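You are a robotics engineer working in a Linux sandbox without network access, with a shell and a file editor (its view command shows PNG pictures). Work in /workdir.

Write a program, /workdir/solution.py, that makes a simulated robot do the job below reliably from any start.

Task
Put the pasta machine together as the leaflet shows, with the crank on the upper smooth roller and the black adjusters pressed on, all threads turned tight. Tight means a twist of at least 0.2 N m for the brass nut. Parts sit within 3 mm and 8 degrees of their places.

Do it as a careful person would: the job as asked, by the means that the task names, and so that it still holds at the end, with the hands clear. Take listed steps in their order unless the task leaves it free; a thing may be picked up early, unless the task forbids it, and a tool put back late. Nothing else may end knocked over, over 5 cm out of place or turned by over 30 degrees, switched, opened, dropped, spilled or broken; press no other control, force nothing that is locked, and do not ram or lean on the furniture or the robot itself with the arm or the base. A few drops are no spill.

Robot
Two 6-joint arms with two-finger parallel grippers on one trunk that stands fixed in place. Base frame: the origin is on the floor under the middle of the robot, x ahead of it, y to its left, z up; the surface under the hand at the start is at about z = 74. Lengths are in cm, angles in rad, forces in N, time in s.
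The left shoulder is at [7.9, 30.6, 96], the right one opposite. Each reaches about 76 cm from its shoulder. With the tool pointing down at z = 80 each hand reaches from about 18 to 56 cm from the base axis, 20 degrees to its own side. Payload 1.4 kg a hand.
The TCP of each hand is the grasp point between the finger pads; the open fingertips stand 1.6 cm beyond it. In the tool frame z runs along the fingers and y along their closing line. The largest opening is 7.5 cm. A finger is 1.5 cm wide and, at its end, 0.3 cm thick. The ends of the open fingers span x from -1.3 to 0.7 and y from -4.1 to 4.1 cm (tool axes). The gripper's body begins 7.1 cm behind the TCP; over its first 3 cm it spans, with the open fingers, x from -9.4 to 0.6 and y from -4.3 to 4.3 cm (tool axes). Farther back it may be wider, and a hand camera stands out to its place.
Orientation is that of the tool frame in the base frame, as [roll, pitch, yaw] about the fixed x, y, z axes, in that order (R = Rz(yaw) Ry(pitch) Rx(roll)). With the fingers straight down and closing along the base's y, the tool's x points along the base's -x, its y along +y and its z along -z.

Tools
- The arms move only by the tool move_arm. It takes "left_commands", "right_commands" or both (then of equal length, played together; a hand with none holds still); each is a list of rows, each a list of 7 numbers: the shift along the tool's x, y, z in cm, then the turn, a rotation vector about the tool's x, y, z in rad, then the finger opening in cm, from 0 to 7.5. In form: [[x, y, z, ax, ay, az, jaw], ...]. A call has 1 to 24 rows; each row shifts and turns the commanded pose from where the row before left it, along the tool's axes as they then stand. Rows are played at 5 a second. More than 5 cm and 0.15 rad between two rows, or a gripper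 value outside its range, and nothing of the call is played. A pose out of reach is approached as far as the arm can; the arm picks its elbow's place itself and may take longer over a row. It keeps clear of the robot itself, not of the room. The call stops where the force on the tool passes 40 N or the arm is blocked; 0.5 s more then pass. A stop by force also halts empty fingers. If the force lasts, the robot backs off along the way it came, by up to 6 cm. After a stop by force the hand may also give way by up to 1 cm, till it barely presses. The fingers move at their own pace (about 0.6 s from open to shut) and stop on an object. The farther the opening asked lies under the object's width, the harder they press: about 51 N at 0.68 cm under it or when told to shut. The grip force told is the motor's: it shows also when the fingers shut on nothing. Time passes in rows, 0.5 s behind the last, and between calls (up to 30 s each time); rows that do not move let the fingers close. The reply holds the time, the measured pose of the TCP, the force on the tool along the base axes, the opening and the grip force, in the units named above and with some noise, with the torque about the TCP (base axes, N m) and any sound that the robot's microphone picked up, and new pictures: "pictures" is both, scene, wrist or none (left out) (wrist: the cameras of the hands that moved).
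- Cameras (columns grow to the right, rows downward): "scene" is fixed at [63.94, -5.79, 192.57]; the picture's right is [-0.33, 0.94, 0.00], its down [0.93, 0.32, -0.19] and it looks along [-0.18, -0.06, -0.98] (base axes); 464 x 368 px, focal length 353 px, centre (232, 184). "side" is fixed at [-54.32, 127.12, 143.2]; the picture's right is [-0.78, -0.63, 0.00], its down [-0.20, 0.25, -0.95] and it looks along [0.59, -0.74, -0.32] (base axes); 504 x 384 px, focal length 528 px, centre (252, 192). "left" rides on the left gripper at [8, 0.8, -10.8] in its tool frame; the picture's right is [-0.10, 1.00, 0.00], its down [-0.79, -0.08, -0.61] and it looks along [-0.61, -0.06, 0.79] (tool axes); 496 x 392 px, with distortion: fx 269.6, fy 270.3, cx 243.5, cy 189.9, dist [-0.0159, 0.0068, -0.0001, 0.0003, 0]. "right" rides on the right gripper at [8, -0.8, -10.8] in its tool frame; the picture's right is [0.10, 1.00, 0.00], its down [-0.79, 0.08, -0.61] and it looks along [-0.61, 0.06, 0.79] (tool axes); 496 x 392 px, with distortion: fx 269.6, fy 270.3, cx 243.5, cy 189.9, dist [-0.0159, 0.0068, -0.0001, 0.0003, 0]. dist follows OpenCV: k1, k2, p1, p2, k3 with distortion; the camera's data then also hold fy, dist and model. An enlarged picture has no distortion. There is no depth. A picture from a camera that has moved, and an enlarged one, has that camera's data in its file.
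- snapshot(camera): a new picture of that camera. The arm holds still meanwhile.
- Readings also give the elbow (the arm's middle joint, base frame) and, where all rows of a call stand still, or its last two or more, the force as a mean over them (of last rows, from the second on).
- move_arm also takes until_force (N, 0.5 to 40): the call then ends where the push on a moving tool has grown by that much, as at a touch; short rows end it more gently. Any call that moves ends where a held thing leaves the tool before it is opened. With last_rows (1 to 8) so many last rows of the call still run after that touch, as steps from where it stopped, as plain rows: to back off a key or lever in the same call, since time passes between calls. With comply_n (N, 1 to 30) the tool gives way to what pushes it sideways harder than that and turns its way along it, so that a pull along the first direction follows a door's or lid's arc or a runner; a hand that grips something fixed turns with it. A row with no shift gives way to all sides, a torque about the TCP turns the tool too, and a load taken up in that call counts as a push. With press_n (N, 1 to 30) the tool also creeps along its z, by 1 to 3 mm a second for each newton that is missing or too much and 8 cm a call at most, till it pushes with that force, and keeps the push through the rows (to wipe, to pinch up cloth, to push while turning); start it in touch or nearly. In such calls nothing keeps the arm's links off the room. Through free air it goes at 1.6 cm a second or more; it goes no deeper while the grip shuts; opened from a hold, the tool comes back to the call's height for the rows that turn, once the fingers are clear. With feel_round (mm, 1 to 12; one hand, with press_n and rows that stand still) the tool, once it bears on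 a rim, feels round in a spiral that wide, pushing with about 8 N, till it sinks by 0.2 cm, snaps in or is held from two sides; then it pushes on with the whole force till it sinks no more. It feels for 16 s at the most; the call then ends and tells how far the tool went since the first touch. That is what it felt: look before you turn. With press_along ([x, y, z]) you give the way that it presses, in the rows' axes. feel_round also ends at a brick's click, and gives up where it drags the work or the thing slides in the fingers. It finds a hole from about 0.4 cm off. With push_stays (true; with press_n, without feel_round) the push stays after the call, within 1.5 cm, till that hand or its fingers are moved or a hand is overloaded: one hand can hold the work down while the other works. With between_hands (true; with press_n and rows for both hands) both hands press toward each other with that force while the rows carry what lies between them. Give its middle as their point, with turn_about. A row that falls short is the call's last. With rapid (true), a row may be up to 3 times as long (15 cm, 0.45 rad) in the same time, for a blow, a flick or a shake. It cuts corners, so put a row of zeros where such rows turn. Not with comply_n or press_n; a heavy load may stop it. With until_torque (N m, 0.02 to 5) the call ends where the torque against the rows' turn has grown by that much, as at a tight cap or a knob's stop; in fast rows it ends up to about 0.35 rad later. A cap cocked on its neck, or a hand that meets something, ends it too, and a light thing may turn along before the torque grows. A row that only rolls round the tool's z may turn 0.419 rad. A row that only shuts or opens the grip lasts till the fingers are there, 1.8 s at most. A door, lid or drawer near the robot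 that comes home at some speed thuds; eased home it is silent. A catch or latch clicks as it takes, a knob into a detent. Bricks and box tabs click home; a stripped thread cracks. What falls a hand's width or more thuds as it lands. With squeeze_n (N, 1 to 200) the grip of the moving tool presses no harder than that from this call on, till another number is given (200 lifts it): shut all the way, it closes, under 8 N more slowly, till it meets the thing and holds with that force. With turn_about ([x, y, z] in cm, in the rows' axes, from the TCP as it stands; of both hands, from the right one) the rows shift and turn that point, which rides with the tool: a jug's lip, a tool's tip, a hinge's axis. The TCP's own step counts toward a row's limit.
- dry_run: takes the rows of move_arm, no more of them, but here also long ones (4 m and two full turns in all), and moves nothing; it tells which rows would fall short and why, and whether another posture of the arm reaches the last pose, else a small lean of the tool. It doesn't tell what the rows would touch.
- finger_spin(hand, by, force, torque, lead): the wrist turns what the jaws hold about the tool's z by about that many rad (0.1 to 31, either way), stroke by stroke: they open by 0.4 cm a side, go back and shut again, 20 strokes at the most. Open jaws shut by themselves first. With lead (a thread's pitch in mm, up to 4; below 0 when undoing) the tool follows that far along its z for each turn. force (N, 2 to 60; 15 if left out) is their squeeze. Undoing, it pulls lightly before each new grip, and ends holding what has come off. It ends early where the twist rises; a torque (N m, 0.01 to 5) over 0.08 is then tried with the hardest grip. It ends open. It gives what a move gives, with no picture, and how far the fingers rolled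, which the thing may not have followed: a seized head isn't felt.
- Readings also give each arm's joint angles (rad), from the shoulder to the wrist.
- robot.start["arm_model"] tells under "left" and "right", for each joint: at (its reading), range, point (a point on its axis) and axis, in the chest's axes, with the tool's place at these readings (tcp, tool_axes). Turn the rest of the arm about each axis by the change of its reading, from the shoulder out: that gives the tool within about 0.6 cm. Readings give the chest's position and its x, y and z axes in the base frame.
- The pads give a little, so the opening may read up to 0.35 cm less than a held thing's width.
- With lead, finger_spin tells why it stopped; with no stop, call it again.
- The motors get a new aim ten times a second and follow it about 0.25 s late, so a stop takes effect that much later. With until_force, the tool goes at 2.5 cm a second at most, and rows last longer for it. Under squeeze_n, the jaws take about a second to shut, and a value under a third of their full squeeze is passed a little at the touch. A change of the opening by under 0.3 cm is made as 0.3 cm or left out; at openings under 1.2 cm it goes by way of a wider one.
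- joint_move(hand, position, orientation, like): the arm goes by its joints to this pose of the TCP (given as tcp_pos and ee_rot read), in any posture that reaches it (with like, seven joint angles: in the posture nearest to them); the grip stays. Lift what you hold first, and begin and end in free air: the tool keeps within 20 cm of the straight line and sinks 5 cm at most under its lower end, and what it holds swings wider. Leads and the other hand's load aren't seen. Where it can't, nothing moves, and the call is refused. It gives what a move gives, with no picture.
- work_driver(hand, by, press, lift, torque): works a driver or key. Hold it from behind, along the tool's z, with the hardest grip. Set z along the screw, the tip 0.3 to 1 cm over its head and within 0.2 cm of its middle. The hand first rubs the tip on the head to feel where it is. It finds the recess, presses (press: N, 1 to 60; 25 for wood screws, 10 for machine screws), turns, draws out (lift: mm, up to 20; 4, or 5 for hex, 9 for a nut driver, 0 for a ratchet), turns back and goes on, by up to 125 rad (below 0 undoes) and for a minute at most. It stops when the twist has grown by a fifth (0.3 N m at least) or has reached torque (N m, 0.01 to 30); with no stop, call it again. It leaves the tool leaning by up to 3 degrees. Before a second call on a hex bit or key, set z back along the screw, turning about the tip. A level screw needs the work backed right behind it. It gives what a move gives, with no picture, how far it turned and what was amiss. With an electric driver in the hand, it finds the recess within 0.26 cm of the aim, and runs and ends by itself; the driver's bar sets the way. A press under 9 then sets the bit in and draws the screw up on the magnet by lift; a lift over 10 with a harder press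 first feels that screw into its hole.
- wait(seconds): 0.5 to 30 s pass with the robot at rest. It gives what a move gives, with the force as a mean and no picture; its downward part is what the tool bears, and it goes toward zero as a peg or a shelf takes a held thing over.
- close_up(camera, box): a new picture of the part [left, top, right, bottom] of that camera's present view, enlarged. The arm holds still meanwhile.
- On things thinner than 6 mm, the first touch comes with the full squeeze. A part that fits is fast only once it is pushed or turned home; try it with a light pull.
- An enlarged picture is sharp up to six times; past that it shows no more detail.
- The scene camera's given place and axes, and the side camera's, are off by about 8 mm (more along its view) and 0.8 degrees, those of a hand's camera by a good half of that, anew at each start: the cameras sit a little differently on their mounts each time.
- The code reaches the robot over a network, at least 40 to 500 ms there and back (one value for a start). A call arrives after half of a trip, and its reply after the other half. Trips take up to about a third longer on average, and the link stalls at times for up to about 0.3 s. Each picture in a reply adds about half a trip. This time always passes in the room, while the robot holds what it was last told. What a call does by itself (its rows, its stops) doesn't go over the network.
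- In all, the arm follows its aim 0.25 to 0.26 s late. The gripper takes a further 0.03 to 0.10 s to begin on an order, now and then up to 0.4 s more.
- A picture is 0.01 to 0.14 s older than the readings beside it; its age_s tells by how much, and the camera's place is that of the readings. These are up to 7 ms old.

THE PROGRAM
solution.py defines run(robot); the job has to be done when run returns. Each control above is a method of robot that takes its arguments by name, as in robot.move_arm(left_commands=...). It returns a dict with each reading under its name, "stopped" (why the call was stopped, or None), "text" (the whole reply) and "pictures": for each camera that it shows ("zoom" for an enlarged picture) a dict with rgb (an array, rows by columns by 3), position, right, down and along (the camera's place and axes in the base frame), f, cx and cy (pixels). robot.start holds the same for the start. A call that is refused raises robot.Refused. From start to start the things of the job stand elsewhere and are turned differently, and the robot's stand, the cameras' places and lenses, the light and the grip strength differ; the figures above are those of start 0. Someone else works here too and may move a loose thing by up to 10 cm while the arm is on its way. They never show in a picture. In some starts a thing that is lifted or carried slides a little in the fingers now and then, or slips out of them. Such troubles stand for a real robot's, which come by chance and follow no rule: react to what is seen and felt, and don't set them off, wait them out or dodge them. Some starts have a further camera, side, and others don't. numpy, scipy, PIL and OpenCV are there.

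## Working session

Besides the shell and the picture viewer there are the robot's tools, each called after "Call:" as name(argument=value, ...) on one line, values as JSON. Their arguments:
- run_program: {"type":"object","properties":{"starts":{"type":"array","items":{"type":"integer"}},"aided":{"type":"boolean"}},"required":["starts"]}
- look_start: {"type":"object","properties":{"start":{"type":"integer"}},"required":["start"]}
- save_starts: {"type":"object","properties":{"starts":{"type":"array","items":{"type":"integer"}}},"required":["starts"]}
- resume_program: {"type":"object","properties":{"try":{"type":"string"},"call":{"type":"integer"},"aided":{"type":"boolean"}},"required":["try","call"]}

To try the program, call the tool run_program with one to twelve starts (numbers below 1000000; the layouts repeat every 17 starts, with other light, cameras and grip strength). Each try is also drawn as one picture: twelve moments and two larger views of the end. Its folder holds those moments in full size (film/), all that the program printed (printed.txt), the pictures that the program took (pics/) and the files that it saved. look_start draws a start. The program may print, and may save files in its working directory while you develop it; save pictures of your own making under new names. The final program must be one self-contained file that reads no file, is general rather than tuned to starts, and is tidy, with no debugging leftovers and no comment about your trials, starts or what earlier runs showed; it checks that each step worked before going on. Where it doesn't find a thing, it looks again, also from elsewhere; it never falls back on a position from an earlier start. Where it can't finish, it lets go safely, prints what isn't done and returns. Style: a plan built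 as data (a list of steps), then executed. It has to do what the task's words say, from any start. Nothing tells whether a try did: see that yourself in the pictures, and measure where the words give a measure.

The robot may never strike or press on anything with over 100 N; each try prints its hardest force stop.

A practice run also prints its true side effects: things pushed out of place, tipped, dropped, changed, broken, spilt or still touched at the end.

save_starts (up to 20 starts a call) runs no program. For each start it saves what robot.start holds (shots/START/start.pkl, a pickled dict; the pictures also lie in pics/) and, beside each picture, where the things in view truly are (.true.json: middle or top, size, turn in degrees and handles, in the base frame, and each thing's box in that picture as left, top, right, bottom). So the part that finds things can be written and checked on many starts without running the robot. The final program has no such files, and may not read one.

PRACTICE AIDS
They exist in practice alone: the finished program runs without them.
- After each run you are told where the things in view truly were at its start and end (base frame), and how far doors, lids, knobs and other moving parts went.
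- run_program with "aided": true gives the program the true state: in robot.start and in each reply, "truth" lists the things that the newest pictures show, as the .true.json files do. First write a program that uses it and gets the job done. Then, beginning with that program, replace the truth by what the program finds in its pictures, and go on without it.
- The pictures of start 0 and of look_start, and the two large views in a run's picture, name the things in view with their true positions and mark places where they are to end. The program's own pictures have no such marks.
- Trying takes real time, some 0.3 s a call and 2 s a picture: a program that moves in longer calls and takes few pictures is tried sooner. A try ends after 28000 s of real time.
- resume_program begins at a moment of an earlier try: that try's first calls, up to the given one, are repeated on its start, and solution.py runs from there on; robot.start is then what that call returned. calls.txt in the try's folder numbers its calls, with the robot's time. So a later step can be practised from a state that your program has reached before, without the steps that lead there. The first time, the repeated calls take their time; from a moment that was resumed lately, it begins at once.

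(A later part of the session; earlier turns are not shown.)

```bash
cd /workdir; cat src/j_world.py src/k_motion.py
```

```text
# ---------------------------------------------------------------- what is where

class Thing:
    """A part or rack: loose on the table, in a hand, or seated at a pose in the machine's frame."""

    def __init__(self, sighting):
        self.kind, self.shape = sighting.kind, sighting.kind.shape
        self.T, self.cov, self.seat = sighting.T, sighting.cov, None

    @property
    def centre(self):
        return apply(self.T, self.shape.centre)


STAND = Shape().block((-20, 14.5), (-42, 42), (0, 91)).finish()


class World:
    """The robot's picture of the table, and the looks that keep it true."""

    def __init__(self, robot):
        self.robot = robot
        self.calibration = Calibration(74.0)
        self.arms = {hand: Arm(robot, hand, self.calibration) for hand in HANDS}
        self.lens = robot.start["pictures"]["scene"]
        self.things, self.fixtures, self.outline = [], [(STAND, np.eye(4))], None
        self.has_machine, self.berth = False, None

    @property
    def machine(self):
        return self.calibration.machine

    @property
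    def level(self):
        return self.calibration.level

    def other(self, arm):
        return self.arms[HANDS[arm.hand == "left"]]

    def loose(self, kind=None):
        held = [arm.held for arm in self.arms.values()]
        return [t for t in self.things if t.seat is None and t not in held and kind in (None, t.kind)]

    def built(self, but=()):
        seated = [(t.shape, self.machine @ t.seat) for t in self.things if t.seat is not None and t not in but]
        return [(BASE.shape, self.machine)] * self.has_machine + seated

    def placed(self, but=()):
        """Shapes and poses of all that stands on the table."""
        return self.built(but) + [(t.shape, t.T) for t in self.loose() if t not in but]

    def obstacles(self, but=(), more=()):
        return Solids(self.placed(but) + self.fixtures + list(more))

    def on_table(self, point):
        return cv2.pointPolygonTest(self.outline, point[:2].tolist(), True) > 0

    def reserved(self):
        """Patches of the table that stay free for the machine and for the hands at its ends."""
        patch = np.array([(x, y, 0) for x in (-16, 21) for y in (-9, 9)])
        return [np.vstack([apply(T, patch) for T in (self.machine, self.machine if self.berth is None else self.berth)])]

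    # -- pictures

    def expected_view(self, arm=None):
        """A camera's present view, without taking a picture."""
        if arm is None:
            return View(self.lens, self.calibration.scene(camera_pose(self.lens)))
        return View(dict(arm.lens, dist=0), arm.camera)

    def close_up(self, arm, points, border=0.0):
        """An enlarged picture, by a hand's camera or else the scene's, that shows these points."""
        whole = self.expected_view(arm)
        points = np.reshape(points, (-1, 3))
        pixels, pad = whole.project(points), border * whole.scale(points.mean(0))
        low, high = np.clip(pixels.min(0) - pad, 0, whole.size), np.clip(pixels.max(0) + pad, 0, whole.size)
        half = whole.size / 2 * np.clip(((high - low) / whole.size).max(), 1 / 6, 1)
        middle = np.clip((low + high) / 2, half, whole.size - half)
        box = np.round(np.concatenate([middle - half, middle + half])).astype(int).tolist()
        reply = self.robot.close_up(camera=arm.hand if arm else "scene", box=box)
        if arm and arm.hand + "_tcp_pos" in reply:
            arm.note(reply)
        return View(reply["pictures"]["zoom"], self.expected_view(arm).T)

    def arm_mask(self, view, poses):
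        mask = np.zeros(view.size[::-1], np.uint8)
        for arm, T in poses:
            centres, radii = arm.balls(T, arm.width)
            for centre, radius in zip(centres[0], radii):
                if (centre - view.T[:3, 3]) @ view.T[:3, 2] > 3:
                    cv2.circle(mask, view.project(centre).astype(int).tolist(), int((radius + 1.2) * view.scale(centre)), 1, -1)
        return mask > 0

    def work_area(self, view, far=82):
        mask = np.zeros(view.size[::-1], np.uint8)
        corners = [(x, y, self.level) for x, y in ((16, -62), (far, -62), (far, 62), (16, 62))]
        return cv2.fillConvexPoly(mask, view.project(corners).astype(np.int32), 1) > 0

    def overview(self):
        """The work area from the scene camera, put together from enlarged tiles."""
        whole = self.robot.snapshot(camera="scene")["pictures"]["scene"]
        view = self.expected_view()
        tile = (view.size * min(1.0, view.scale(np.array([50, 0, self.level])) / 11)).astype(int)
        y, x = np.nonzero(self.work_area(view))
        cover = lambda v, n, limit: np.linspace(v.min(), max(v.min(), v.max() - n), math.ceil((np.ptp(v) + 1) / (n - 2))).clip(0, limit - n).astype(int)
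        tiles = [self.robot.close_up(camera="scene", box=[int(v) for v in (left, top, left + tile[0], top + tile[1])])["pictures"]["zoom"]
                 for top in cover(y, tile[1], view.size[1]) for left in cover(x[(y >= top) & (y < top + tile[1])], tile[0], view.size[0])]
        return add_paints(View(stitch(whole, tiles), view.T), self.level)

    def table_top(self, view):
        """Marks the pixels of the table that neither the arms nor the leaflet cover; notes the table's outline and the leaflet."""
        scale = view.scale(np.array([50, 0, self.level])) / 4
        small = lambda image: cv2.resize(image.astype(np.uint8), None, fx=0.25, fy=0.25, interpolation=cv2.INTER_AREA)
        disc = lambda cm: cv2.getStructuringElement(cv2.MORPH_ELLIPSE, (2 * round(cm * scale / 2) + 1,) * 2)
        hull = lambda mask: cv2.convexHull(np.argwhere(mask)[:, ::-1] * 4 + 2)
        filled = lambda corners: cv2.fillConvexPoly(np.zeros(view.size[::-1], np.uint8), corners, 1)
        arms = self.arm_mask(view, [(arm, arm.tool) for arm in self.arms.values()])
        labels, _ = ndimage.label(cv2.erode(small(view.paints[TABLE]), disc(1)) > 200)
        sizes = np.bincount(labels.ravel())[1:]
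        corners = hull(np.isin(labels, 1 + np.flatnonzero(sizes > 0.1 * sizes.max())))
        top = cv2.dilate(filled(corners), np.ones((int(14 * scale),) * 2)) > 0
        paper = cv2.morphologyEx(small(view.paints[STEEL] * (top & ~arms)), cv2.MORPH_OPEN, disc(0.5)) > 128
        paper = ndimage.binary_fill_holes(cv2.morphologyEx(paper.astype(np.uint8), cv2.MORPH_CLOSE, disc(1)))
        labels, count = ndimage.label(cv2.morphologyEx(paper.astype(np.uint8), cv2.MORPH_OPEN, disc(5)))
        beyond = ~small(self.work_area(view, 78)).astype(bool) | (ndimage.binary_erosion(np.ones_like(paper), iterations=3) == 0)
        sheet = np.isin(labels, [k for k in range(1, count + 1) if beyond[labels == k].any()])
        if self.outline is None:
            self.outline = view.on_level(corners[:, 0], self.level)[:, :2].astype(np.float32)
        if sheet.any():
            top &= cv2.dilate(filled(hull(sheet)), np.ones((int(4 * scale),) * 2)) == 0
            self.fixtures[1:] = [leaflet_at(view.on_level(hull(sheet)[:, 0], self.level))]
        return top & ~arms & self.work_area(view)

    def survey(self):
        """Looks over the whole table for the machine and for all loose things."""
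        view = self.overview()
        record_view(view)
        allowed = self.table_top(view)
        if not (self.has_machine and self.sight_machine(None, view)):
            self.find_machine(view, allowed)
        known, others = self.loose(), self.built()
        self.things = [t for t in self.things if t not in known]
        erase(view, others)
        for kind, count in KIT.items():
            count -= sum(t.kind is kind for t in self.things)
            found = search(view, kind, self.level, others, count, allowed, self.on_table) if count else []
            things = [Thing(sighting) for sighting in found]
            for thing in things:
                thing.cov = thing.cov + spread((0.35, 0.35, 0.05), (0, 0, 1))
            unseen = [t for t in known if t.kind is kind and not allowed[tuple(np.clip(view.project(t.centre), 0, view.size - 1).astype(int)[::-1])]]
            things += unseen[:count - len(things)]
            trace("survey", kind.name, [(s.centre.round(1).tolist(), round(heading(s.T) / DEG), round(s.score, 2)) for s in found])
            self.things += things
            others += [(t.shape, t.T) for t in things]
            erase(view, [(kind.shape, s.T) for s in found if s.score > 0.6])

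    def find_machine(self, view, allowed):
        found = search(view, BASE, self.level, [], 1, allowed, self.on_table)
        if not found:
            raise Trouble("the machine's base is not in sight")
        self.calibration.machine = pose((*found[0].T[:2, 3], self.level), rot(EZ * heading(found[0].T)))
        self.calibration.loosen(3, 6)
        self.has_machine = True
        self.sight_machine(None, view)

    def riders(self, arm, camera):
        """The hand and what it holds, as bodies that ride with its camera."""
        bodies = [Body(hand_shape(arm.width), inv(arm.mount), camera, matched=False)]
        return bodies + ([Body(arm.held.shape, arm.hold, camera, matched=False)] if arm.held else [])

    def sight_machine(self, arm, view):
        """Fits the machine into a picture and corrects the calibration by it; tells whether it was seen well."""
        calibration = self.calibration
        if arm:
            calibration.move_on(arm.hand, arm.q)
            view.T = arm.camera
            rows = calibration.hand_rows(arm.hand, arm.kin, arm.q, arm.torque, view.T)
        else:
            rows = calibration.scene_rows(view.T)
        camera = Unknown(view.T, calibration.expect(rows))
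        marks = [Body(shape, T, matched=shape in LANDMARKS) for shape, T in self.built()]
        hiding = [Body(t.shape, t.T, matched=False) for t in self.loose() if t.shape.radius > 6] + (self.riders(arm, camera) if arm else [])
        support, seen = align(view, camera, marks, hiding, apply(self.machine, (0, 0, 4)))
        strain = camera.offset @ camera.info @ camera.offset
        trace("sight", arm and arm.hand, "support %.2f seen %d strain %.1f" % (support, seen, strain), camera.offset[:3], camera.offset[3:] / DEG)
        record("sight", arm and (arm.hand, arm.read, arm.torque), inv(self.machine) @ camera.T, camera.cov, support)
        good = support > 0.6 and seen > 80 and strain < 80
        snap("machine", view, marks + hiding)
        if good:
            before = self.expected_view().T
            calibration.absorb(rows, camera)
            for thing in self.loose() if arm else ():
                thing.T = self.expected_view().T @ inv(before) @ thing.T
        view.T = self.expected_view(arm).T
        return good

    def sight_thing(self, arm, thing):
        """Fits a loose thing afresh into a hand's picture; tells whether it is still about where it was."""
        kind, shape = thing.kind, thing.shape
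        view = add_paints(self.close_up(arm, apply(thing.T, shape.corners), 3.0), self.level)
        others = self.placed([thing]) + [(hand_shape(arm.width), arm.tool)]
        rest = kind.rest_of(thing.T)
        starts = [thing.T, slid(view, shape, thing.T, 2.0, Solids(others + [(shape, thing.T)]))]
        if rest.turns > 4:
            starts.append(nudge(starts[1], np.array([0, 0, 0, 0, 0, math.pi]), apply(starts[1], shape.centre)))
        cov = lambda T: rest.spread(T, 0.6, 5.0) + spread(0.2, 0.4)
        best = max((judge(view, kind, T, cov(T), others) for T in starts), key=lambda s: s.score)
        if best.score < kind.sure:
            guesses = sweep(view, kind, list(enumerate(kind.rests)), thing.centre, self.level, 2.5)[:4]
            best = max([best] + [judge(view, kind, T, kind.rests[n].spread(T, 1.0) + spread(0.2, 0.4), others) for _, n, T in guesses], key=lambda s: s.score)
        trace("thing", kind.name, "score %.2f" % best.score, best.centre - thing.centre, "turn %.1f" % (gap(kind.twin_nearest(best.T, thing.T), thing.T)[1] / DEG), best.centre)
        snap(kind.name, view, [Body(shape, best.T)] + [Body(s, T, matched=False) for s, T in others])
        if best.score > kind.sure - 0.15:
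            thing.T, thing.cov = best.T, best.cov
        return best.score > kind.sure - 0.15

    def sight_held(self, arm, view, grasps, freedom=1.0):
        """Fits the held thing into its hand's picture, starting from likely poses in the tool frame; gives the support."""
        shape, tool = arm.held.shape, arm.tool
        part = view.crop(apply(tool @ grasps[0], shape.centre), 1.6 * shape.radius + 1.5, 45.0)
        cov = spread(freedom * np.array([0.25, 0.1, 0.25]), freedom * np.array([2.0, 4.0, 2.0]), tool)
        hand, outcomes = Body(hand_shape(arm.width), tool, matched=False), []
        for grasp in grasps:
            body = Body(shape, Unknown(tool @ grasp, cov, tool[:3, 3]))
            fit([(part, None)], [body, hand], (12, 9, 6, 4, 3, 3, 2))
            outcomes.append(body)
        best = max(outcomes, key=lambda body: body.support)
        trace("held", arm.held.kind.name, "support %.2f seen %d" % (best.support, best.seen), tool[:3, :3].T @ best.where.offset[:3], tool[:3, :3].T @ best.where.offset[3:] / DEG, "width", arm.width)
        snap("held", part, [best, hand])
        arm.hold = inv(view.T) @ best.T
        return best.support


LANDMARKS = (BASE.shape, FRAME.shape)


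def leaflet_at(outline):
    """The leaflet as a board that leans back from the near edge of its outline on the table's plane."""
    sides = [(a, b) for a, b in zip(outline, np.roll(outline, -1, 0)) if abs(b[1] - a[1]) > 2 * abs(b[0] - a[0])]
    weigh = lambda side: abs(side[1][1] - side[0][1]) * (max(side[0][0], side[1][0]) < outline[:, 0].min() + 10)
    a, b = sorted(max(sides, key=weigh), key=lambda p: p[1]) if sides else (outline[0], outline[0] + EY)
    T = pose(a, rot(EZ * math.atan2(a[0] - b[0], b[1] - a[1])))
    local = apply(inv(T), outline)
    near = local[local[:, 0] < 8]
    board = Shape().block((0, 6), (near[:, 1].min() - 3, near[:, 1].max() + 3), (-3, 32)).finish()
    return board, T @ shift(local[:, 0].min() - 1) @ turn(EY, 20 * DEG)


def align(view, camera, marks, hiding, middle):
    """Moves a camera till known bodies lie on its picture, searching as widely as the camera is uncertain."""
    across = view.T[:3, :2].T @ np.hstack([-np.eye(3), skew(middle - view.T[:3, 3])])
    doubt = math.sqrt(np.linalg.eigvalsh(across @ camera.cov @ across.T).max()) * view.scale(middle)
    starts = [view.T]
    if doubt > 4:
        blur, ranked = int(np.clip(doubt / 5, 3, 6)), []
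        roll = math.sqrt(view.T[:3, 2] @ camera.cov[3:, 3:] @ view.T[:3, 2])
        blockers, stated = Solids((b.shape, b.T) for b in marks + hiding), view.T
        sets = [(b, view.visible(b.shape, b.T, blockers, 120)) for b in marks if b.matched]
        points = np.vstack([apply(b.T, e[:, :3]) for b, e in sets])
        directions = np.vstack([e[:, 3:] @ b.T[:3, :3].T for b, e in sets])
        for angle in np.linspace(-2.5, 2.5, 1 + 2 * round(roll / DEG)) * roll * (roll > 0.5 * DEG) if len(points) else ():
            view.T = nudge(stated, np.concatenate([[0, 0, 0], unit(middle - stated[:3, 3]) * angle]))
            shifts, score = view.slide(*view.normals(points, directions), int(min(3.5 * doubt + 4, 30 * blur)), blur)
            pixel = view.project(middle)
            swing = np.cross(unit(view.rays(pixel + shifts[score.argmax()])), unit(view.rays(pixel)))
            ranked.append((score.max(), nudge(view.T, np.concatenate([[0, 0, 0], swing]))))
        starts = [T for _, T in sorted(ranked, key=lambda item: -item[0])[:3]] + [stated] * int(doubt < 10)
    outcomes = [(0.0, 0, camera.prior, camera.cov)]
    for T in starts:
        view.T = camera.T = T
        fit([(view, camera)], marks + hiding, (12, 8, 6, 4, 3, 3, 2) if doubt > 2 else (7, 5, 4, 3, 2))
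        seen = sum(b.seen for b in marks)
        outcomes.append((sum(b.support * b.seen for b in marks) / max(seen, 1), seen, camera.T, camera.cov))
        if outcomes[-1][0] > 0.82:
            break
    support, seen, camera.T, camera.cov = max(outcomes, key=lambda outcome: outcome[0])
    return support, seen
# ---------------------------------------------------------------- moving about without touching anything

def clearance(world, arm, tools, opening, solids, carried=None):
    """For each tool pose the least distance from arm, hand and carried points to table, things and the other arm."""
    tools = np.reshape(tools, (-1, 4, 4))
    centres, radii = arm.balls(tools, opening)
    if carried is not None:
        centres = np.concatenate([centres, carried @ tools[:, :3, :3].transpose(0, 2, 1) + tools[:, None, :3, 3]], 1)
        radii = np.concatenate([radii, np.full(len(carried), 0.3)])
    room = np.minimum(centres[..., 2] - world.level, SIDE_LIMIT - np.abs(centres[..., 1])) - radii
    small = radii < 2
    for chosen, within in ((small, 4.5), (~small, 8.0)):
        points = centres[:, chosen].reshape(-1, 3)
        distance = solids.distance(points, within).reshape(len(tools), -1) - radii[chosen]
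        room[:, chosen] = np.minimum(room[:, chosen], distance)
    return room.min(1)


SIDE_LIMIT = 64.0


def arm_room(world, arm, tools):
    other = world.other(arm)
    mine, radii = arm.balls(tools, arm.width)
    theirs, sizes = other.balls(other.tool, other.width)
    a, b = radii > 1.1, sizes > 1.1
    apart = np.linalg.norm(mine[:, a, None] - theirs[0, b], axis=3) - radii[a, None] - sizes[b]
    return apart.min((1, 2))


def joint_path(arm, corners, pace=1.0):
    """Joint angles row by row along straight pieces, gentle at both ends."""
    dense = np.vstack([np.linspace(a, b, 12, endpoint=False) for a, b in zip(corners, corners[1:])] + [corners[-1]])
    poses = [arm.kin.forward(q) for q in dense]
    rows = np.cumsum([0] + [max(d / 3.6, a / 0.125, 1e-9) for d, a in map(gap, poses, poses[1:])]) / pace
    ease = np.array([0.25, 0.85])
    marks = np.concatenate([ease, np.linspace(0.85, rows[-1] - 0.85, math.ceil(rows[-1] - 1.7) + 1)[1:-1], rows[-1] - ease[::-1], rows[-1:]]) \
        if rows[-1] > 2.2 else rows[-1] * np.array([0.15, 0.5, 0.85, 1])
    return np.stack([np.interp(marks, rows, column) for column in dense.T], 1)


def route(world, arm, goal, opening):
    """Corners in joint space of a way to the goal that keeps clear of everything, or None."""
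    start, end = arm.q, arm.kin.solve(goal)[0][0]
    solids = world.obstacles()
    carried = apply(arm.grasp, arm.held.shape.outline) if arm.held else None
    room = lambda tools: np.minimum(clearance(world, arm, tools, opening, solids, carried), arm_room(world, arm, tools) - 2)
    ends = np.array([arm.tool, goal])
    slack = room(ends) - 0.25

    def drawn_off(q, back, height):
        T = arm.kin.forward(q) @ shift(z=-back)
        straight, margin, _ = arm.kin.solve(np.array([moved(T, (0, 0, height)), T]))
        if margin[0] > 0.03 or margin[1] < 0:
            return np.clip(straight[0], *arm.kin.limits.T)
        return straight[1] - np.eye(6)[1] * height / max(30.0, np.linalg.norm(T[:2, 3] - arm.kin.root[:2]))

    def is_clear(a, b):
        count = 2 + int(np.abs(b - a) @ (50, 50, 40, 25, 20, 10) / 2.0)
        tools = np.array([arm.kin.forward(q) for q in np.linspace(a, b, min(count, 45))])
        away = np.linalg.norm(tools[:, None, :3, 3] - ends[:, :3, 3], axis=2)
        return (room(tools) >= np.minimum(2.0, (slack + 0.08 * away).min(1))).all()

    def ways_out(q):
        """Lists of corners that lead from an end of the way into open air, each with its length."""
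        ways = []
        for back in (0, 3, 7):
            way = [q, drawn_off(q, back, 0)][:1 + bool(back)]
            if len(way) == 1 or is_clear(*way):
                ways.append((1.5 * back, way))
                for height in (4, 8, 13, 19, 26):
                    way = way + [drawn_off(q, back, height)]
                    if not is_clear(*way[-2:]):
                        break
                    ways.append((1.5 * back + height, way))
        return ways

    if is_clear(start, end):
        return [start, end]
    pairs = sorted(itertools.product(ways_out(start), ways_out(end)), key=lambda pair: pair[0][0] + pair[1][0])
    for (_, out), (_, back) in pairs[1:25] + pairs[25::5]:
        if is_clear(out[-1], back[-1]):
            return out + back[::-1]
    middle = arm.kin.solve(tool_pose(arm.kin.root + (26, 0, 8), 0, 0.3))[0][0]
    halves = []
    for q in (start, end):
        via = np.concatenate([q[:1], middle[1:]])
        halves.append(next((way + [via] for _, way in sorted(ways_out(q), key=lambda item: item[0]) if is_clear(way[-1], via)), None))
    return halves[0] + halves[1][::-1] if all(halves) and is_clear(halves[0][-1], halves[1][-1]) else None


def travel(world, arm, goal, opening=None, rest=1):
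    """Takes the hand to a pose through free air; the other arm makes way if it has to."""
    opening = arm.jaw if opening is None else opening
    wide = arm.width if arm.held else max(opening, arm.width)
    corners = route(world, arm, goal, wide)
    if corners is None and not is_parked(world.other(arm)):
        park(world, world.other(arm))
        corners = route(world, arm, goal, wide)
    if corners is None:
        raise Trouble(f"the {arm.hand} arm finds no free way")
    arm.jaw = float(min(opening, WIDEST))
    if not arm.follow(joint_path(arm, corners), rest=rest):
        raise Trouble(f"the {arm.hand} arm was stopped on its way")
    if arm.adrift:
        arm.anchor()


def parking_poses(arm):
    """Poses with the hand drawn in high beside its shoulder."""
    outward = -arm.kin.side
    return [tool_pose(arm.kin.root + (radius * math.cos(a), outward * radius * math.sin(a), 4), outward * a, 0.1)
            for a, radius in ((0.2, 18), (0.7, 18), (-0.5, 18), (-1.0, 16), (-1.45, 15))]


def is_parked(arm):
    return gap(arm.tool, parking_poses(arm)[0])[0] < 3


def park(world, arm):
    if not is_parked(arm):
        corners = route(world, arm, parking_poses(arm)[0], arm.width)
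        if corners is None or not arm.follow(joint_path(arm, corners)):
            raise Trouble(f"the {arm.hand} arm cannot draw back")


def clear_the_view(world, choice=0):
    """Parks both arms where they hide least of the table from the scene camera."""
    view = world.expected_view()
    area = world.work_area(view) & ~world.work_area(view, 22)
    for arm in world.arms.values():
        poses = parking_poses(arm)
        hidden = [(world.arm_mask(view, [(arm, T)]) & area).sum() + 30 * k for k, T in enumerate(poses)]
        travel(world, arm, poses[np.argsort(hidden)[choice % len(poses)]])


def viewing_poses(world, arm, target, count, near=20, far=36):
    """Random tool poses, well clear of everything, from which the hand's camera sees the target."""
    random = np.random.default_rng(count + len(world.things))
    sight, tools = arm.mount[:3, :3] @ unit((0, -0.3, 1)), []
    towards = math.atan2(*(target - arm.kin.root)[1::-1])
    for _ in range(count):
        R = tool_pose((0, 0, 0), towards + random.uniform(-1.7, 1.7), random.uniform(-0.7, 0.9), random.uniform(-0.7, 0.7))[:3, :3]
        if (R @ sight)[2] < -0.5:
            tools.append(pose(target - random.uniform(near, far) * R @ sight - R @ arm.mount[:3, 3], R))
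    tools = np.array(tools)
    q, margin, _ = arm.kin.solve(tools)
    tools = tools[(margin > 0.15) & (np.abs(q[:, 4] - QUARTER) < 1.0) & (tools[:, 2, 3] > world.level + 14)]
    return tools[np.minimum(clearance(world, arm, tools, arm.width, world.obstacles()), arm_room(world, arm, tools) - 3) > 2.9] if len(tools) else tools


def look_at_machine(world, arm):
    view = world.close_up(arm, apply(world.machine, BASE.shape.corners), 1.0 + 3 * world.calibration.doubt(arm))
    return world.sight_machine(arm, view)


def calibrate(world, arm, looks):
    """Looks at the machine from the poses that tell most about the arm's errors."""
    calibration = world.calibration
    park(world, world.other(arm))
    tools = list(viewing_poses(world, arm, apply(world.machine, (-1.8, 0, 3)), 500))
    good = 0
    for _ in range(2 * looks):
        def worth(T):
            q = arm.kin.solve(T)[0][0]
            rows = calibration.hand_rows(arm.hand, arm.kin, q, arm.kin.holding_torque(q), T @ arm.mount)
            return np.linalg.slogdet(calibration.expect(rows) + spread(0.05, 0.1))[1] - 0.5 * np.abs(q - arm.q).max()
        if good == looks or not tools:
            break
        travel(world, arm, tools.pop(int(np.argmax([worth(T) for T in tools]))), rest=2)
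        good += look_at_machine(world, arm)
    if good < looks - 1:
        raise Trouble(f"the {arm.hand} hand's camera does not make out the machine")
```

```bash
cd /workdir; cat src/l_plan.py src/m_handle.py src/m_seat.py
```

```text
# ---------------------------------------------------------------- choosing hands, grips and places to regrip

STAND_OFF, RELEASE = 4.5, 0.6


class Station:
    """A place of a part, the way by which it comes or leaves, and what each hand's grips cost there."""

    def __init__(self, world, thing, T, way=(0, 0, 2.5), final=False, upright=0.0, only=None, fee=0.0):
        kind = thing.kind
        self.world, self.thing, self.way, self.final, self.fee = world, thing, np.array(way, float), final, fee
        self.grips = kind.grips if only is None else only
        self.poses = T @ kind.twins[::max(1, len(kind.twins) // 36)]
        self.tools = self.poses[:, None] @ np.array([g.T for g in self.grips])
        flat = self.tools.reshape(-1, 4, 4)
        lean = np.arccos(np.clip(-flat[:, :3, 2] @ unit(way), -1, 1))
        self.openings = np.array([g.width + (RELEASE if final else g.slack) for g in self.grips])
        openings = np.tile(self.openings, len(self.poses))
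        self.costs = np.full((2, len(flat)), np.inf)
        for h, arm in enumerate(world.arms.values()):
            chosen, margin = np.flatnonzero(flat[:, 2, 2] < 0.1), np.inf
            chosen = chosen[arm.lowest(flat[chosen], openings[chosen]) > world.level + 0.05]
            for stage in (np.eye(4), shift(z=-STAND_OFF), None):
                tools = flat[chosen] + pose(way) - np.eye(4) if stage is None else flat[chosen] @ stage
                q, here, _ = arm.kin.solve(tools)
                margin = np.minimum(margin, here)
                good = margin > 0.02
                chosen, margin, q = chosen[good], margin[good], q[good]
            self.costs[h, chosen] = 0.25 / (margin + 0.05) + 0.6 * (q[:, 4] - QUARTER) ** 2 + (0.6 + upright) * lean[chosen] ** 2
        self.costs = self.costs.reshape(2, *self.tools.shape[:2]) + [np.inf if final and g.poor else 0 for g in self.grips]
        self.checked = np.zeros(self.costs.shape, bool)

    @property
    def best(self):
        """The cost of each hand and grip, with the part in its handiest turn."""
        return self.costs.min(1).ravel()

    def check(self, solids, entries):
        """Adds the price of tight room, or rules out what would touch something, for (hand, twin, grip) entries."""
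        for h, opening in {(h, self.openings[g]) for h, _, g in entries}:
            t, g = np.array([(t, g) for hand, t, g in entries if hand == h and self.openings[g] == opening]).T
            tools, arm = self.tools[t, g], self.world.arms[HANDS[h]]
            room = clearance(self.world, arm, tools, opening, solids)
            free = np.flatnonzero(room > 0.03)
            for share in (0.25, 0.6, 1.0) * bool(len(free)):
                backed, lifted = tools[free] @ shift(z=-share * STAND_OFF), tools[free] + pose(share * self.way) - np.eye(4)
                room[free] = np.minimum.reduce([room[free], clearance(self.world, arm, backed, opening, solids),
                                                clearance(self.world, arm, lifted, opening - RELEASE, solids)])
            self.costs[h, t, g] += np.where(room > 0.03, 0.6 / (np.maximum(room, 0) + 0.1), np.inf)
            self.checked[h, t, g] = True

    def confirm(self, solids, column):
        """Checks one hand and grip; tells whether that had been done before."""
        h, g = divmod(column, len(self.grips))
        if self.checked[h, self.costs[h, :, g].argmin(), g]:
            return True
        open_ones = np.argwhere(np.isfinite(self.costs) & ~self.checked)
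        order = np.argsort(self.costs[tuple(open_ones.T)] - 100 * ((open_ones[:, 0] == h) & (open_ones[:, 2] == g)))
        self.check(solids, open_ones[order[:40]].tolist())
        return False

    def is_open(self, solids):
        """Whether any grip works here."""
        while np.isfinite(self.best.min()):
            if self.confirm(solids, self.best.argmin()):
                return True
        return False

    def choice(self, column):
        """The arm, the part's pose and the grip."""
        h, g = divmod(column, len(self.grips))
        return self.world.arms[HANDS[h]], self.poses[self.costs[h, :, g].argmin()], self.grips[g]


class Floor:
    """For each point of the table, how far it is from all that stands there and from the table's edge."""

    CELL, ORIGIN, SIZE = 0.5, np.array([10.0, -70.0]), (160, 280)

    def __init__(self, world, placed, reserved=()):
        free = cv2.fillConvexPoly(np.zeros(self.SIZE, np.uint8), self.cells(world.outline)[:, ::-1], 1)
        for points in [apply(T, hull) for shape, T in placed for hull in shape.hulls] + list(reserved):
            cv2.fillConvexPoly(free, cv2.convexHull(self.cells(points)[:, ::-1]), 0)
        self.free = ndimage.distance_transform_edt(free) * self.CELL

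    def cells(self, points):
        return np.round((points[..., :2] - self.ORIGIN) / self.CELL).astype(np.int32)

    def room(self, points):
        cells = np.clip(self.cells(points), 0, np.array(self.SIZE) - 1)
        return self.free[cells[..., 0], cells[..., 1]]


def free_spots(world, thing, **options):
    """Stations on free patches of the table, in each way of resting and in many headings."""
    floor = Floor(world, world.placed([thing]), world.reserved())
    grid = np.array([(x, y, 0) for x in np.arange(23, 60, 1.5) for y in np.arange(-48, 48.1, 1.5)])
    areas = np.digitize(grid[:, 1], (-25, -10, 10, 25)) + 5 * (grid[:, 0] > 42)
    reach = np.min([np.linalg.norm(grid[:, :2] - arm.kin.root[:2], axis=1) for arm in world.arms.values()], 0)
    spots = []
    for rest in (rest for rest in thing.kind.rests if rest.usable):
        for yaw in np.arange(max(1, round(rest.turns / DEG / 30))) * 30 * DEG:
            T = turn(EZ, yaw) @ rest.down
            T = moved(T, (*-apply(T, thing.shape.centre)[:2], world.level))
            room = floor.room(grid[:, None] + apply(T, thing.shape.outline)).min(1)
            fees = np.where(room > 1.6, 4 / np.minimum(room + 1e-3, 6) + 0.03 * np.abs(reach - 38), np.inf)
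            for area in range(10):
                k = np.where(areas == area, fees, np.inf).argmin()
                if areas[k] == area and np.isfinite(fees[k]):
                    spots.append(Station(world, thing, moved(T, grid[k]), fee=fees[k], **options))
    return spots


def cheapest_chain(start, spots, goals, solids, hop=5.0):
    """Hops (from, column, to) that take a part from the start to a goal, by way of spots on the table if need be."""
    prices = np.tile([g.cost for g in start.grips], 2)
    stations = spots + goals
    table = np.array([s.best for s in stations])
    fees = np.array([s.fee for s in stations]) + hop
    for _ in range(400):
        leave, trail, best = (start.best + prices)[None], [], (np.inf, None)
        for _ in range(4 if spots else 1):
            origin, cheapest = leave.argmin(0), leave.min(0)
            arrive = table + cheapest + fees[:, None]
            trail.append((origin, arrive.argmin(1)))
            total = arrive.min(1)
            k = len(spots) + total[len(spots):].argmin()
            if total[k] < best[0]:
                best = (total[k], k, len(trail))
            leave = total[:len(spots), None] + table[:len(spots)] + prices
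        if best[1] is None:
            return None
        chain, k = [], best[1]
        for depth in reversed(range(best[2])):
            column = trail[depth][1][k]
            before = trail[depth][0][column]
            chain.insert(0, (stations[before] if depth else start, column, stations[k]))
            k = before
        sure = [s.confirm(solids, column) for a, column, b in chain for s in (a, b)]
        if all(sure):
            return chain
        for _, _, s in chain:
            table[stations.index(s)] = s.best
    return None


def plan_move(world, thing, goals):
    """The hops for a loose thing; goals of None stands for any free spot."""
    solids = world.obstacles([thing])
    start = Station(world, thing, thing.T)
    if not start.is_open(solids):
        return None
    if goals is None:
        return cheapest_chain(start, [], free_spots(world, thing), solids)
    return cheapest_chain(start, [], goals, solids) or cheapest_chain(start, free_spots(world, thing), goals, solids)
# ---------------------------------------------------------------- picking up and putting down

class Lost(Trouble):
    """A thing is not where it was believed to be."""


def look_at_held(world, arm, grasps=None, freedom=1.0):
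    view = world.close_up(arm, apply(arm.tool @ arm.grasp, arm.held.shape.corners), 1.0)
    return world.sight_held(arm, view, grasps or [arm.grasp], freedom)


def close_fingers(arm, width):
    jaws = [width + 0.25, width - 0.2, 0.0, 0.0] if width > 1.2 else [0.0, 0.0]
    arm.jaw = 0.0
    arm.play([[0, 0, 0, 0, 0, 0, min(jaw, WIDEST)] for jaw in jaws])


def pick(world, arm, thing, T, grip):
    """Takes a loose thing; gives False, with the hand still empty, if it lies so differently that another grip is due."""
    kind, planned = thing.kind, T @ grip.T
    travel(world, arm, planned @ shift(z=-STAND_OFF), grip.width + grip.slack, rest=2)
    if not world.sight_thing(arm, thing):
        raise Lost(f"the {kind.name} is not where it was")
    T = kind.twin_nearest(thing.T, T)
    tool = T @ grip.T
    distance, angle = gap(tool, planned)
    room = clearance(world, arm, tool, grip.width + grip.slack, world.obstacles([thing]))[0]
    trace("pick", arm.hand, kind.name, "off %.2f %.1f room %.2f margin %.2f" % (distance, angle / DEG, room, arm.kin.margin(tool)[0]))
    if distance > 1.5 or angle > 12 * DEG or arm.kin.margin(tool)[0] < 0 or room < -0.1:
        return False
    arm.reach(tool @ shift(z=-2.2), 0.25)
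    arm.reach(tool, 0.2, tries=2)
    slip = inv(arm.tool) @ tool
    slip = pose(slip[:3, 3] * (1, 0, 1), rot(rotvec(slip) * EY))
    close_fingers(arm, grip.width)
    if arm.width < max(0.25, 0.6 * grip.width - 0.2) or arm.width > grip.width + 1.0:
        let_go(world, arm, grip.width + grip.slack + 0.5)
        raise Lost(f"the fingers missed the {kind.name}")
    grasps = [slip @ inv(grip.settled), slip @ inv(grip.T)]
    arm.held, arm.hold, arm.load, arm.gripped = thing, inv(arm.mount) @ grasps[0], kind.weight, grip
    arm.glide(moved(arm.tool, (0, 0, 2.8)), 0.9, rest=2)
    check_hold(arm, 0.25)
    if look_at_held(world, arm, grasps[:1 + grip.poor]) < 0.4:
        trace("POOR VIEW OF HELD")
    return True


def check_hold(arm, least):
    if arm.width < least:
        thing, arm.held, arm.load = arm.held, None, 0.0
        raise Lost(f"the {thing.kind.name} slipped out of the fingers")


def let_go(world, arm, opening):
    """Takes the strain off the arm, opens the fingers and draws them straight back."""
    arm.relax()
    arm.held, arm.load = None, 0.0
    arm.grip(opening)
    arm.glide(arm.tool @ shift(z=-STAND_OFF), 1.2, free=False)


def held_station(world, arm, T, **options):
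    """A station for the thing as it sits in this hand."""
    grip = Grip(inv(arm.grasp), arm.width, 0.0, False, None)
    station = Station(world, arm.held, T, only=[grip], **options)
    station.costs[HANDS.index(world.other(arm).hand)] = np.inf
    return station


def put_down(world, arm, T):
    """Stands the held thing on the table, at T or a twin of it."""
    thing = arm.held
    tools = T @ thing.kind.twins @ inv(arm.grasp)
    room = np.minimum(arm.kin.margin(tools), 0.3) - 0.1 * np.arccos(-tools[:, 2, 2].clip(-1, 1))
    tool = thing.kind.twin_nearest(T, T) @ inv(arm.grasp) if arm.kin.margin(T @ inv(arm.grasp))[0] > 0.02 else tools[room.argmax()]
    travel(world, arm, moved(tool, (0, 0, 2.5)))
    check_hold(arm, 0.25)
    look_at_held(world, arm, freedom=0.5)
    tool = thing.kind.twin_nearest(T, tool @ arm.grasp) @ inv(arm.grasp)
    arm.glide(moved(tool, (0, 0, 0.5)), 1.0)
    arm.load = 0.0
    arm.glide(moved(tool, (0, 0, -0.45)), 0.35, free=False, rest=2)
    landed = arm.tool @ arm.grasp
    trace("put", thing.kind.name, landed[:3, 3] - T[:3, 3])
    thing.T, thing.cov = moved(landed, (0, 0, world.level - apply(landed, thing.shape.corners)[:, 2].min())), spread((0.2, 0.2, 0.1), 2)
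    let_go(world, arm, arm.width + 1.0)
# ---------------------------------------------------------------- seating a part in the machine

class Seat:
    """Where a part belongs in the machine's frame, and the straight way in."""

    def __init__(self, name, kind, T, gates, out=EZ, upright=0.0):
        self.name, self.kind, self.T, self.gates, self.out, self.upright = name, kind, T, gates, out, upright

    def way(self, world):
        return world.machine[:3, :3] @ self.out * (self.gates[0] + HOVER)


HOVER = 1.2
PROBES = [(0.0, 0.0)] + [(r * math.cos(a), r * math.sin(a)) for r, angles in ((0.22, range(0, 360, 60)), (0.42, range(30, 390, 40)))
                         for a in np.radians(angles)]


def fetch(world, seat):
    """Gets a part for this seat into a hand that can seat it, regripping on the table if need be."""
    for _ in range(8):
        options = []
        for thing in world.loose(seat.kind):
            goal = Station(world, thing, world.machine @ seat.T, seat.way(world), True, seat.upright)
            chain = plan_move(world, thing, [goal])
            if chain:
                options.append((len(chain), len(options), thing, chain))
                if len(chain) == 1:
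                    break
        if not options:
            raise Trouble(f"no hand can get at a {seat.kind.name}")
        _, _, thing, chain = min(options)
        start, column, station = chain[0]
        arm, T, grip = start.choice(column)
        if pick(world, use(world, arm), thing, T, grip):
            if station.final:
                return arm, station.choice(column)[1]
            put_down(world, arm, station.choice(column)[1])
    raise Trouble(f"no grip works for the {seat.kind.name}")


class Seating:
    """A held part on its way into a seat."""

    def __init__(self, world, arm, seat, T):
        self.world, self.arm, self.seat = world, arm, seat
        self.T = seat.kind.twin_nearest(seat.T, inv(world.machine) @ T)

    def tool(self, height, aside=(0, 0, 0)):
        """The tool's pose with the part at this height over its seat."""
        return self.world.machine @ moved(self.T, height * self.seat.out + aside) @ inv(self.arm.grasp)

    @property
    def place(self):
        """The offset of the part's tip from its seat, in the machine's axes."""
        return (inv(self.world.machine) @ self.arm.tool @ self.arm.grasp)[:3, 3] - self.T[:3, 3]

    @property
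    def height(self):
        return self.place @ self.seat.out

    @property
    def aside(self):
        return self.place - self.height * self.seat.out

    @property
    def tilt(self):
        return rotvec(inv(self.world.machine) @ self.arm.tool @ self.arm.grasp @ inv(self.T))

    def look(self):
        world, arm = self.world, self.arm
        points = np.vstack([apply(arm.tool @ arm.grasp, arm.held.shape.corners), apply(world.machine @ self.seat.T, [(-5, -7, -4), (5, 7, 2), (5, -7, -4), (-5, 7, 2)])])
        view = world.close_up(arm, points, 1.0)
        seen = world.sight_machine(arm, view)
        return world.sight_held(arm, view, [arm.grasp], 0.5) > 0.4 and seen

    def lower(self, height, aside, step=0.6):
        self.arm.glide(self.tool(height, aside), step, free=False)
        check_hold(self.arm, 0.25)
        trace("  lower %.1f" % height, aside, "->", self.place, self.tilt / DEG, self.arm.reply[self.arm.hand + "_wrist_force"])

    def approach(self):
        top = self.seat.gates[0]
        travel(self.world, self.arm, self.tool(top + HOVER), rest=2)
        check_hold(self.arm, 0.25)
        self.look()
        self.arm.reach(self.tool(top + 0.6), 0.15, tries=2, step=0.5)

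    def pass_gate(self, gate, aside):
        """Tries round a place, pressing lightly each time, till the part sinks past a height at which it can catch."""
        across = np.array([axis for axis in np.eye(3) if not axis @ self.seat.out])
        for probe in PROBES:
            here = aside + probe @ across
            if any(probe):
                self.lower(gate + 0.5, here)
            self.lower(gate - 1.5, here, 0.45)
            if self.height < gate - min(0.6 * gate, 0.75):
                return
        raise Trouble(f"{self.seat.name} does not go in")

    def insert(self):
        aside = np.zeros(3)
        for gate in self.seat.gates:
            while self.height > gate + 1.0:
                self.lower(max(gate + 0.5, self.height - 4), aside, 0.9)
                aside = (aside + self.aside) / 2
            if self.height > gate - min(0.6 * gate, 0.75):
                self.pass_gate(gate, aside)
                aside = self.aside
        while self.height > 1.5:
            before = self.height
            self.lower(max(0.0, before - 3), aside, 0.9)
            if self.height > before - 0.3:
                raise Trouble(f"{self.seat.name} jams")
        self.arm.load = 0.0
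        self.lower(-1.3, self.aside, 0.45)

    def release(self):
        thing = self.arm.held
        thing.seat = self.T
        let_go(self.world, self.arm, self.arm.width + RELEASE + 0.1)
        return thing


def inspect(world, arm, thing):
    """How far, in cm and rad, a hand's camera shows a part from its seat, and how clearly."""
    T = world.machine @ thing.seat
    view = world.close_up(arm, apply(T, thing.shape.corners), 4.0)
    rows = world.calibration.hand_rows(arm.hand, arm.kin, arm.q, arm.torque, view.T)
    camera = Unknown(view.T, world.calibration.expect(rows) + spread(0.15, 0.3))
    others = [Body(shape, P) for shape, P in world.built([thing])] + world.riders(arm, camera)
    fit([(view, camera)], others + [Body(thing.shape, T, matched=False)], (12, 8, 5, 3, 2))
    body = Body(thing.shape, Unknown(T, spread(0.3, 3)))
    fit([(view, camera)], others + [body], (12, 8, 6, 4, 3, 2))
    R = world.machine[:3, :3]
    trace("inspect", thing.kind.name, "support %.2f seen %d" % (body.support, body.seen), R.T @ body.where.offset[:3], R.T @ body.where.offset[3:] / DEG, "sd", np.sqrt(np.diag(body.where.cov))[:3])
    snap("inspect", view, others + [body])


def install(world, seat):
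    arm, T = fetch(world, seat)
    seating = Seating(world, arm, seat, T)
    seating.approach()
    seating.insert()
    inspect(world, arm, seating.release())


ENDS = (("guard", -ROD), ("crank", ROD))
SEATS = ([Seat(f"the side frame at the {end} end", FRAME, shift(x, 0, 1.2), (12.0, 0.62)) for end, x in ENDS]
         + [Seat(f"the {tier} {kind.name}", kind, shift(0, y, z), (11.8 - z,))
            for tier, z in (("lower", 5.5), ("upper", 8.1)) for kind, y in ((SMOOTH, 3.5), (RIBBED, -3.5))]
         + [Seat(f"the {side} slide block at the {end} end", BLOCK, shift(x, y, 8.7), (2.1, 1.1))
            for side, y in (("rear", 3.5), ("front", -3.5)) for end, x in ENDS]
         + [Seat(f"the top bar at the {end} end", BAR, shift(x, 0, 10.8), (2.4, 0.6)) for end, x in ENDS])
```

```bash
cd /workdir; cat src/n_job.py dev/trace.py dev/build.py dev/log.sh; cat /tmp/x.py
```

```text
# ---------------------------------------------------------------- getting the table ready

def look_over_table(world, choice=0):
    clear_the_view(world, choice)
    world.survey()


def learn_arms(world):
    for arm in world.arms.values():
        calibrate(world, arm, 6)


def use(world, arm):
    """Gets the other arm out of the way."""
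    park(world, world.other(arm))
    return arm


def set_aside(world, thing):
    """Moves a loose part to a free spot within easy reach."""
    for _ in range(4):
        chain = plan_move(world, thing, None)
        if chain is None:
            raise Trouble(f"no hand can get at the {thing.kind.name}")
        start, column, spot = chain[0]
        arm, T, grip = start.choice(column)
        if pick(world, use(world, arm), thing, T, grip):
            return put_down(world, arm, spot.choice(column)[1])
    raise Trouble(f"no grip works for the {thing.kind.name}")


def swept_by(world, T):
    """The patch of table over which the base slides to this pose."""
    plate = BASE.shape.hulls[0]
    return np.vstack([apply(between(world.machine, T, s), plate) for s in (0, 0.5, 1)])


def in_the_way(world, T, things):
    patch = cv2.convexHull(swept_by(world, T)[:, :2].astype(np.float32))
    depth = lambda t: max(cv2.pointPolygonTest(patch, p[:2].tolist(), True) for p in apply(t.T, t.shape.outline))
    return [t for t in things if depth(t) > -1.6]


def rod_reach(world, T):
    """How far the farther rod is from the shoulder on its side."""
    rods = apply(T, [(-ROD, 0, 0), (ROD, 0, 0)])[:, :2]
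    return max(np.linalg.norm(rods - arm.kin.root[:2], axis=1).min() for arm in world.arms.values())


def choose_berth(world):
    """A place for the base where a hand can stand straight over each rod, with little in the way."""
    racks, parts = [t for t in world.loose() if not t.kind.grips], [t for t in world.loose() if t.kind.grips]
    floor = Floor(world, [(t.shape, t.T) for t in racks])
    facing = math.copysign(QUARTER, heading(world.machine))
    places = [pose((x, y, world.level), rot(EZ * (facing + a * DEG))) for x in range(37, 47, 2) for y in np.arange(-9, 10, 1.5) for a in (-12, -6, 0, 6, 12)]

    def price(T):
        room = floor.room(apply(T, BASE.shape.outline)).min()
        return (20 * len(in_the_way(world, T, racks)) + len(in_the_way(world, T, parts)) + 6 / (room + 0.1)
                + 0.6 * max(0, rod_reach(world, T) - 41) + 0.05 * abs(wrap(heading(T) - facing)) / DEG)

    return min((T for T in places if rod_reach(world, T) < 44.5), key=price)


def slide_base(world):
    """Takes the base by its two rods and slides it to its berth."""
    base = Thing(Sighting(BASE, world.machine, None, 1.0))
    ends = [Station(world, base, T, way=(0, 0, 0.1)) for T in (world.machine, world.berth)]
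    obstacles = [world.obstacles(), Solids([(BASE.shape, world.berth)])]
    holds = {}
    for h, arm in enumerate(world.arms.values()):
        own = np.array([apply(world.machine, g.T[:3, 3])[1] * arm.kin.side < world.machine[1, 3] * arm.kin.side for g in BASE.grips])
        for end, solids in zip(ends, obstacles):
            end.check(solids, [(h, 0, g) for g in np.flatnonzero(own & np.isfinite(end.costs[h, 0]))])
        costs = np.where(own, ends[0].costs[h, 0] + ends[1].costs[h, 0], np.inf)
        if not np.isfinite(costs.min()):
            raise Trouble(f"the {arm.hand} hand cannot get at the base")
        holds[arm] = BASE.grips[costs.argmin()].T
    for arm, hold in holds.items():
        travel(world, arm, world.machine @ hold @ shift(z=-STAND_OFF), 3.5, rest=2)
        look_at_machine(world, arm)
        arm.reach(world.machine @ hold, 0.3, tries=2)
    for arm in holds:
        close_fingers(arm, 0.8)
        if arm.width < 0.3:
            raise Trouble(f"the {arm.hand} hand missed its rod")
    rods = {arm: apply(inv(arm.tool), apply(world.machine @ hold, (0, 0, 0))) for arm, hold in holds.items()}
    holds = {arm: inv(world.machine) @ arm.tool for arm in holds}
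    now, pull = world.machine, dict.fromkeys(holds, 0.0)
    for _ in range(4):
        count = math.ceil(gap(now, world.berth)[0] / 0.7 + 12 * gap(now, world.berth)[1]) + 2
        rows = {}
        for arm, hold in holds.items():
            path = arm.kin.solve(np.array([between(now, world.berth, (k + 1) / count) @ hold for k in range(count)]))[0]
            pull[arm] += 2.5
            way = (world.berth @ hold - now @ hold)[:3, 3]
            rows[arm] = arm.rows(arm.aims(path, pull[arm] * way / max(1.0, np.linalg.norm(way)))[0])
        play_together(rows)
        now = pose_from_pair([apply(hold, rods[arm]) for arm, hold in holds.items()], [apply(arm.tool, rods[arm]) for arm in holds], world.level)
        trace("slide", now[:3, 3], heading(now) / DEG, [arm.reply[arm.hand + "_wrist_force"] for arm in holds])
        if gap(now, world.berth)[0] < 0.8 and gap(now, world.berth)[1] < 3 * DEG:
            break
    world.calibration.machine = now
    world.calibration.loosen(0.6, 2)
    for arm in holds:
        arm.relax()
    for arm in holds:
        let_go(world, arm, 3.5)
    world.berth = None


def pose_from_pair(own, found, level):
    """The pose on the table that takes two points of a body to where they were found."""
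    angle = lambda pair: math.atan2(*(pair[1] - pair[0])[1::-1])
    R = rot(EZ * (angle(found) - angle(own)))
    return pose((*(np.mean(found, 0) - R @ np.mean(own, 0))[:2], level), R)


def bring_base_near(world):
    for _ in range(3):
        if rod_reach(world, world.machine) < 45:
            return
        world.berth = choose_berth(world)
        trace("berth", world.berth[:3, 3], heading(world.berth) / DEG)
        for thing in in_the_way(world, world.berth, [t for t in world.loose() if t.kind.grips]):
            set_aside(world, thing)
        checkpoint(world, "cleared")
        slide_base(world)
        look_over_table(world)
    raise Trouble("the base does not come within reach")
import pickle, sys, os, traceback
np.set_printoptions(precision=2,suppress=True,linewidth=200)
cv2.setNumThreads(1)
_LOG=open('log.txt','w',buffering=1); _REC=open('rec.pkl','wb'); _T0=time.time(); _N=[0,0,0.0]
def trace(*a): print('c%d p%d t%.0f'%tuple(_N),*a,file=_LOG)
def record(*a): pickle.dump(a,_REC); _REC.flush()
class Counted:
    def __init__(s,r): s.r=r; s.start=r.start; s.Refused=r.Refused
    def __getattr__(s,n):
        def call(**k):
            _N[0]+=1; out=getattr(s.r,n)(**k); _N[1]+=bool(out.get('pictures')); _N[2]=out.get('time',_N[2]); return out
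        return call
def _names():
    d={id(v):k for k,v in globals().items() if isinstance(v,(type,Kind,Shape)) and getattr(v,'__module__',__name__)==__name__}
    d.update({id(v.shape):k+'.shape' for k,v in globals().items() if isinstance(v,Kind)}); return d
def checkpoint(world,tag):
    names=_names()
    class P(pickle.Pickler):
        def persistent_id(s,o): return 'ROBOT' if o is world.robot else names.get(id(o))
        def reducer_override(s,o):
            return (getattr,(type(o),'__new__')) if False else NotImplemented
    with open('state_%d.pkl'%_N[0],'wb') as f: P(f,protocol=1).dump(world)
    trace('CHECKPOINT',tag,'real %.0f cpu %.0f'%(time.time()-_T0,time.process_time()))
def restore(robot,f):
    class U(pickle.Unpickler):
        def persistent_load(s,n): return robot if n=='ROBOT' else eval(n)
    return U(open(f,'rb')).load()
def run(robot):
    try: main(Counted(robot))
    except Exception: trace(traceback.format_exc()); print('CRASH')
    trace('END real %.0f cpu %.0f'%(time.time()-_T0,time.process_time()))
def snap(tag,view,bodies):
    os.makedirs('ov',exist_ok=True); im=view.rgb[:,:,::-1].copy(); bl=Solids((b.shape,b.T) for b in bodies)
    for b in bodies:
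        if b.matched:
            e=view.visible(b.shape,b.T,bl,250)
            for p in view.project(apply(b.T,e[:,:3])): cv2.circle(im,(int(p[0]*8),int(p[1]*8)),5,(255,255,0),-1,cv2.LINE_AA,3)
    cv2.imwrite('ov/%04d_%s.jpg'%(_N[0],tag.replace(' ','_')),im)
def record_view(v):
    w=copy.copy(v); w.maps={}; w.paints=None; d=dict(w.__dict__); d['rgb']=cv2.imencode('.jpg',v.rgb,[cv2.IMWRITE_JPEG_QUALITY,97,cv2.IMWRITE_JPEG_SAMPLING_FACTOR,cv2.IMWRITE_JPEG_SAMPLING_FACTOR_444])[1]
    pickle.dump(d,open('view_%d.pkl'%_N[0],'wb'))
#!/usr/bin/env python3
"""build.py [extra files...]: concatenates src/*.py (+extras) into solution.py"""
import sys,glob
fs=sorted(glob.glob('/workdir/src/*.py'))+sys.argv[1:]
open('/workdir/solution.py','w').write('\n\n\n'.join(open(f).read().strip('\n') for f in fs)+'\n')
#!/bin/bash
# log.sh [grep -v pattern] [n dirs]
cd /workdir/runs; for d in $(ls -d * | tail -${2:-1}); do echo == $d; grep -Ev "${1:- survey }" $d/log.txt | sed -E 's/ p[0-9]+ t/ t/; s/np.float64//g; s/  +/ /g; s/\[ /[/g; s/ \]/]/g; s/(-?)0\.([0-9])/\1.\2/g' | cut -c1-220; done
def main(robot):
    world=restore(robot,'/workdir/runs/018_start20/state_31.pkl')
    for seat in SEATS[:7]:
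        trace('=====',seat.name); install(world,seat); checkpoint(world,seat.name)
```

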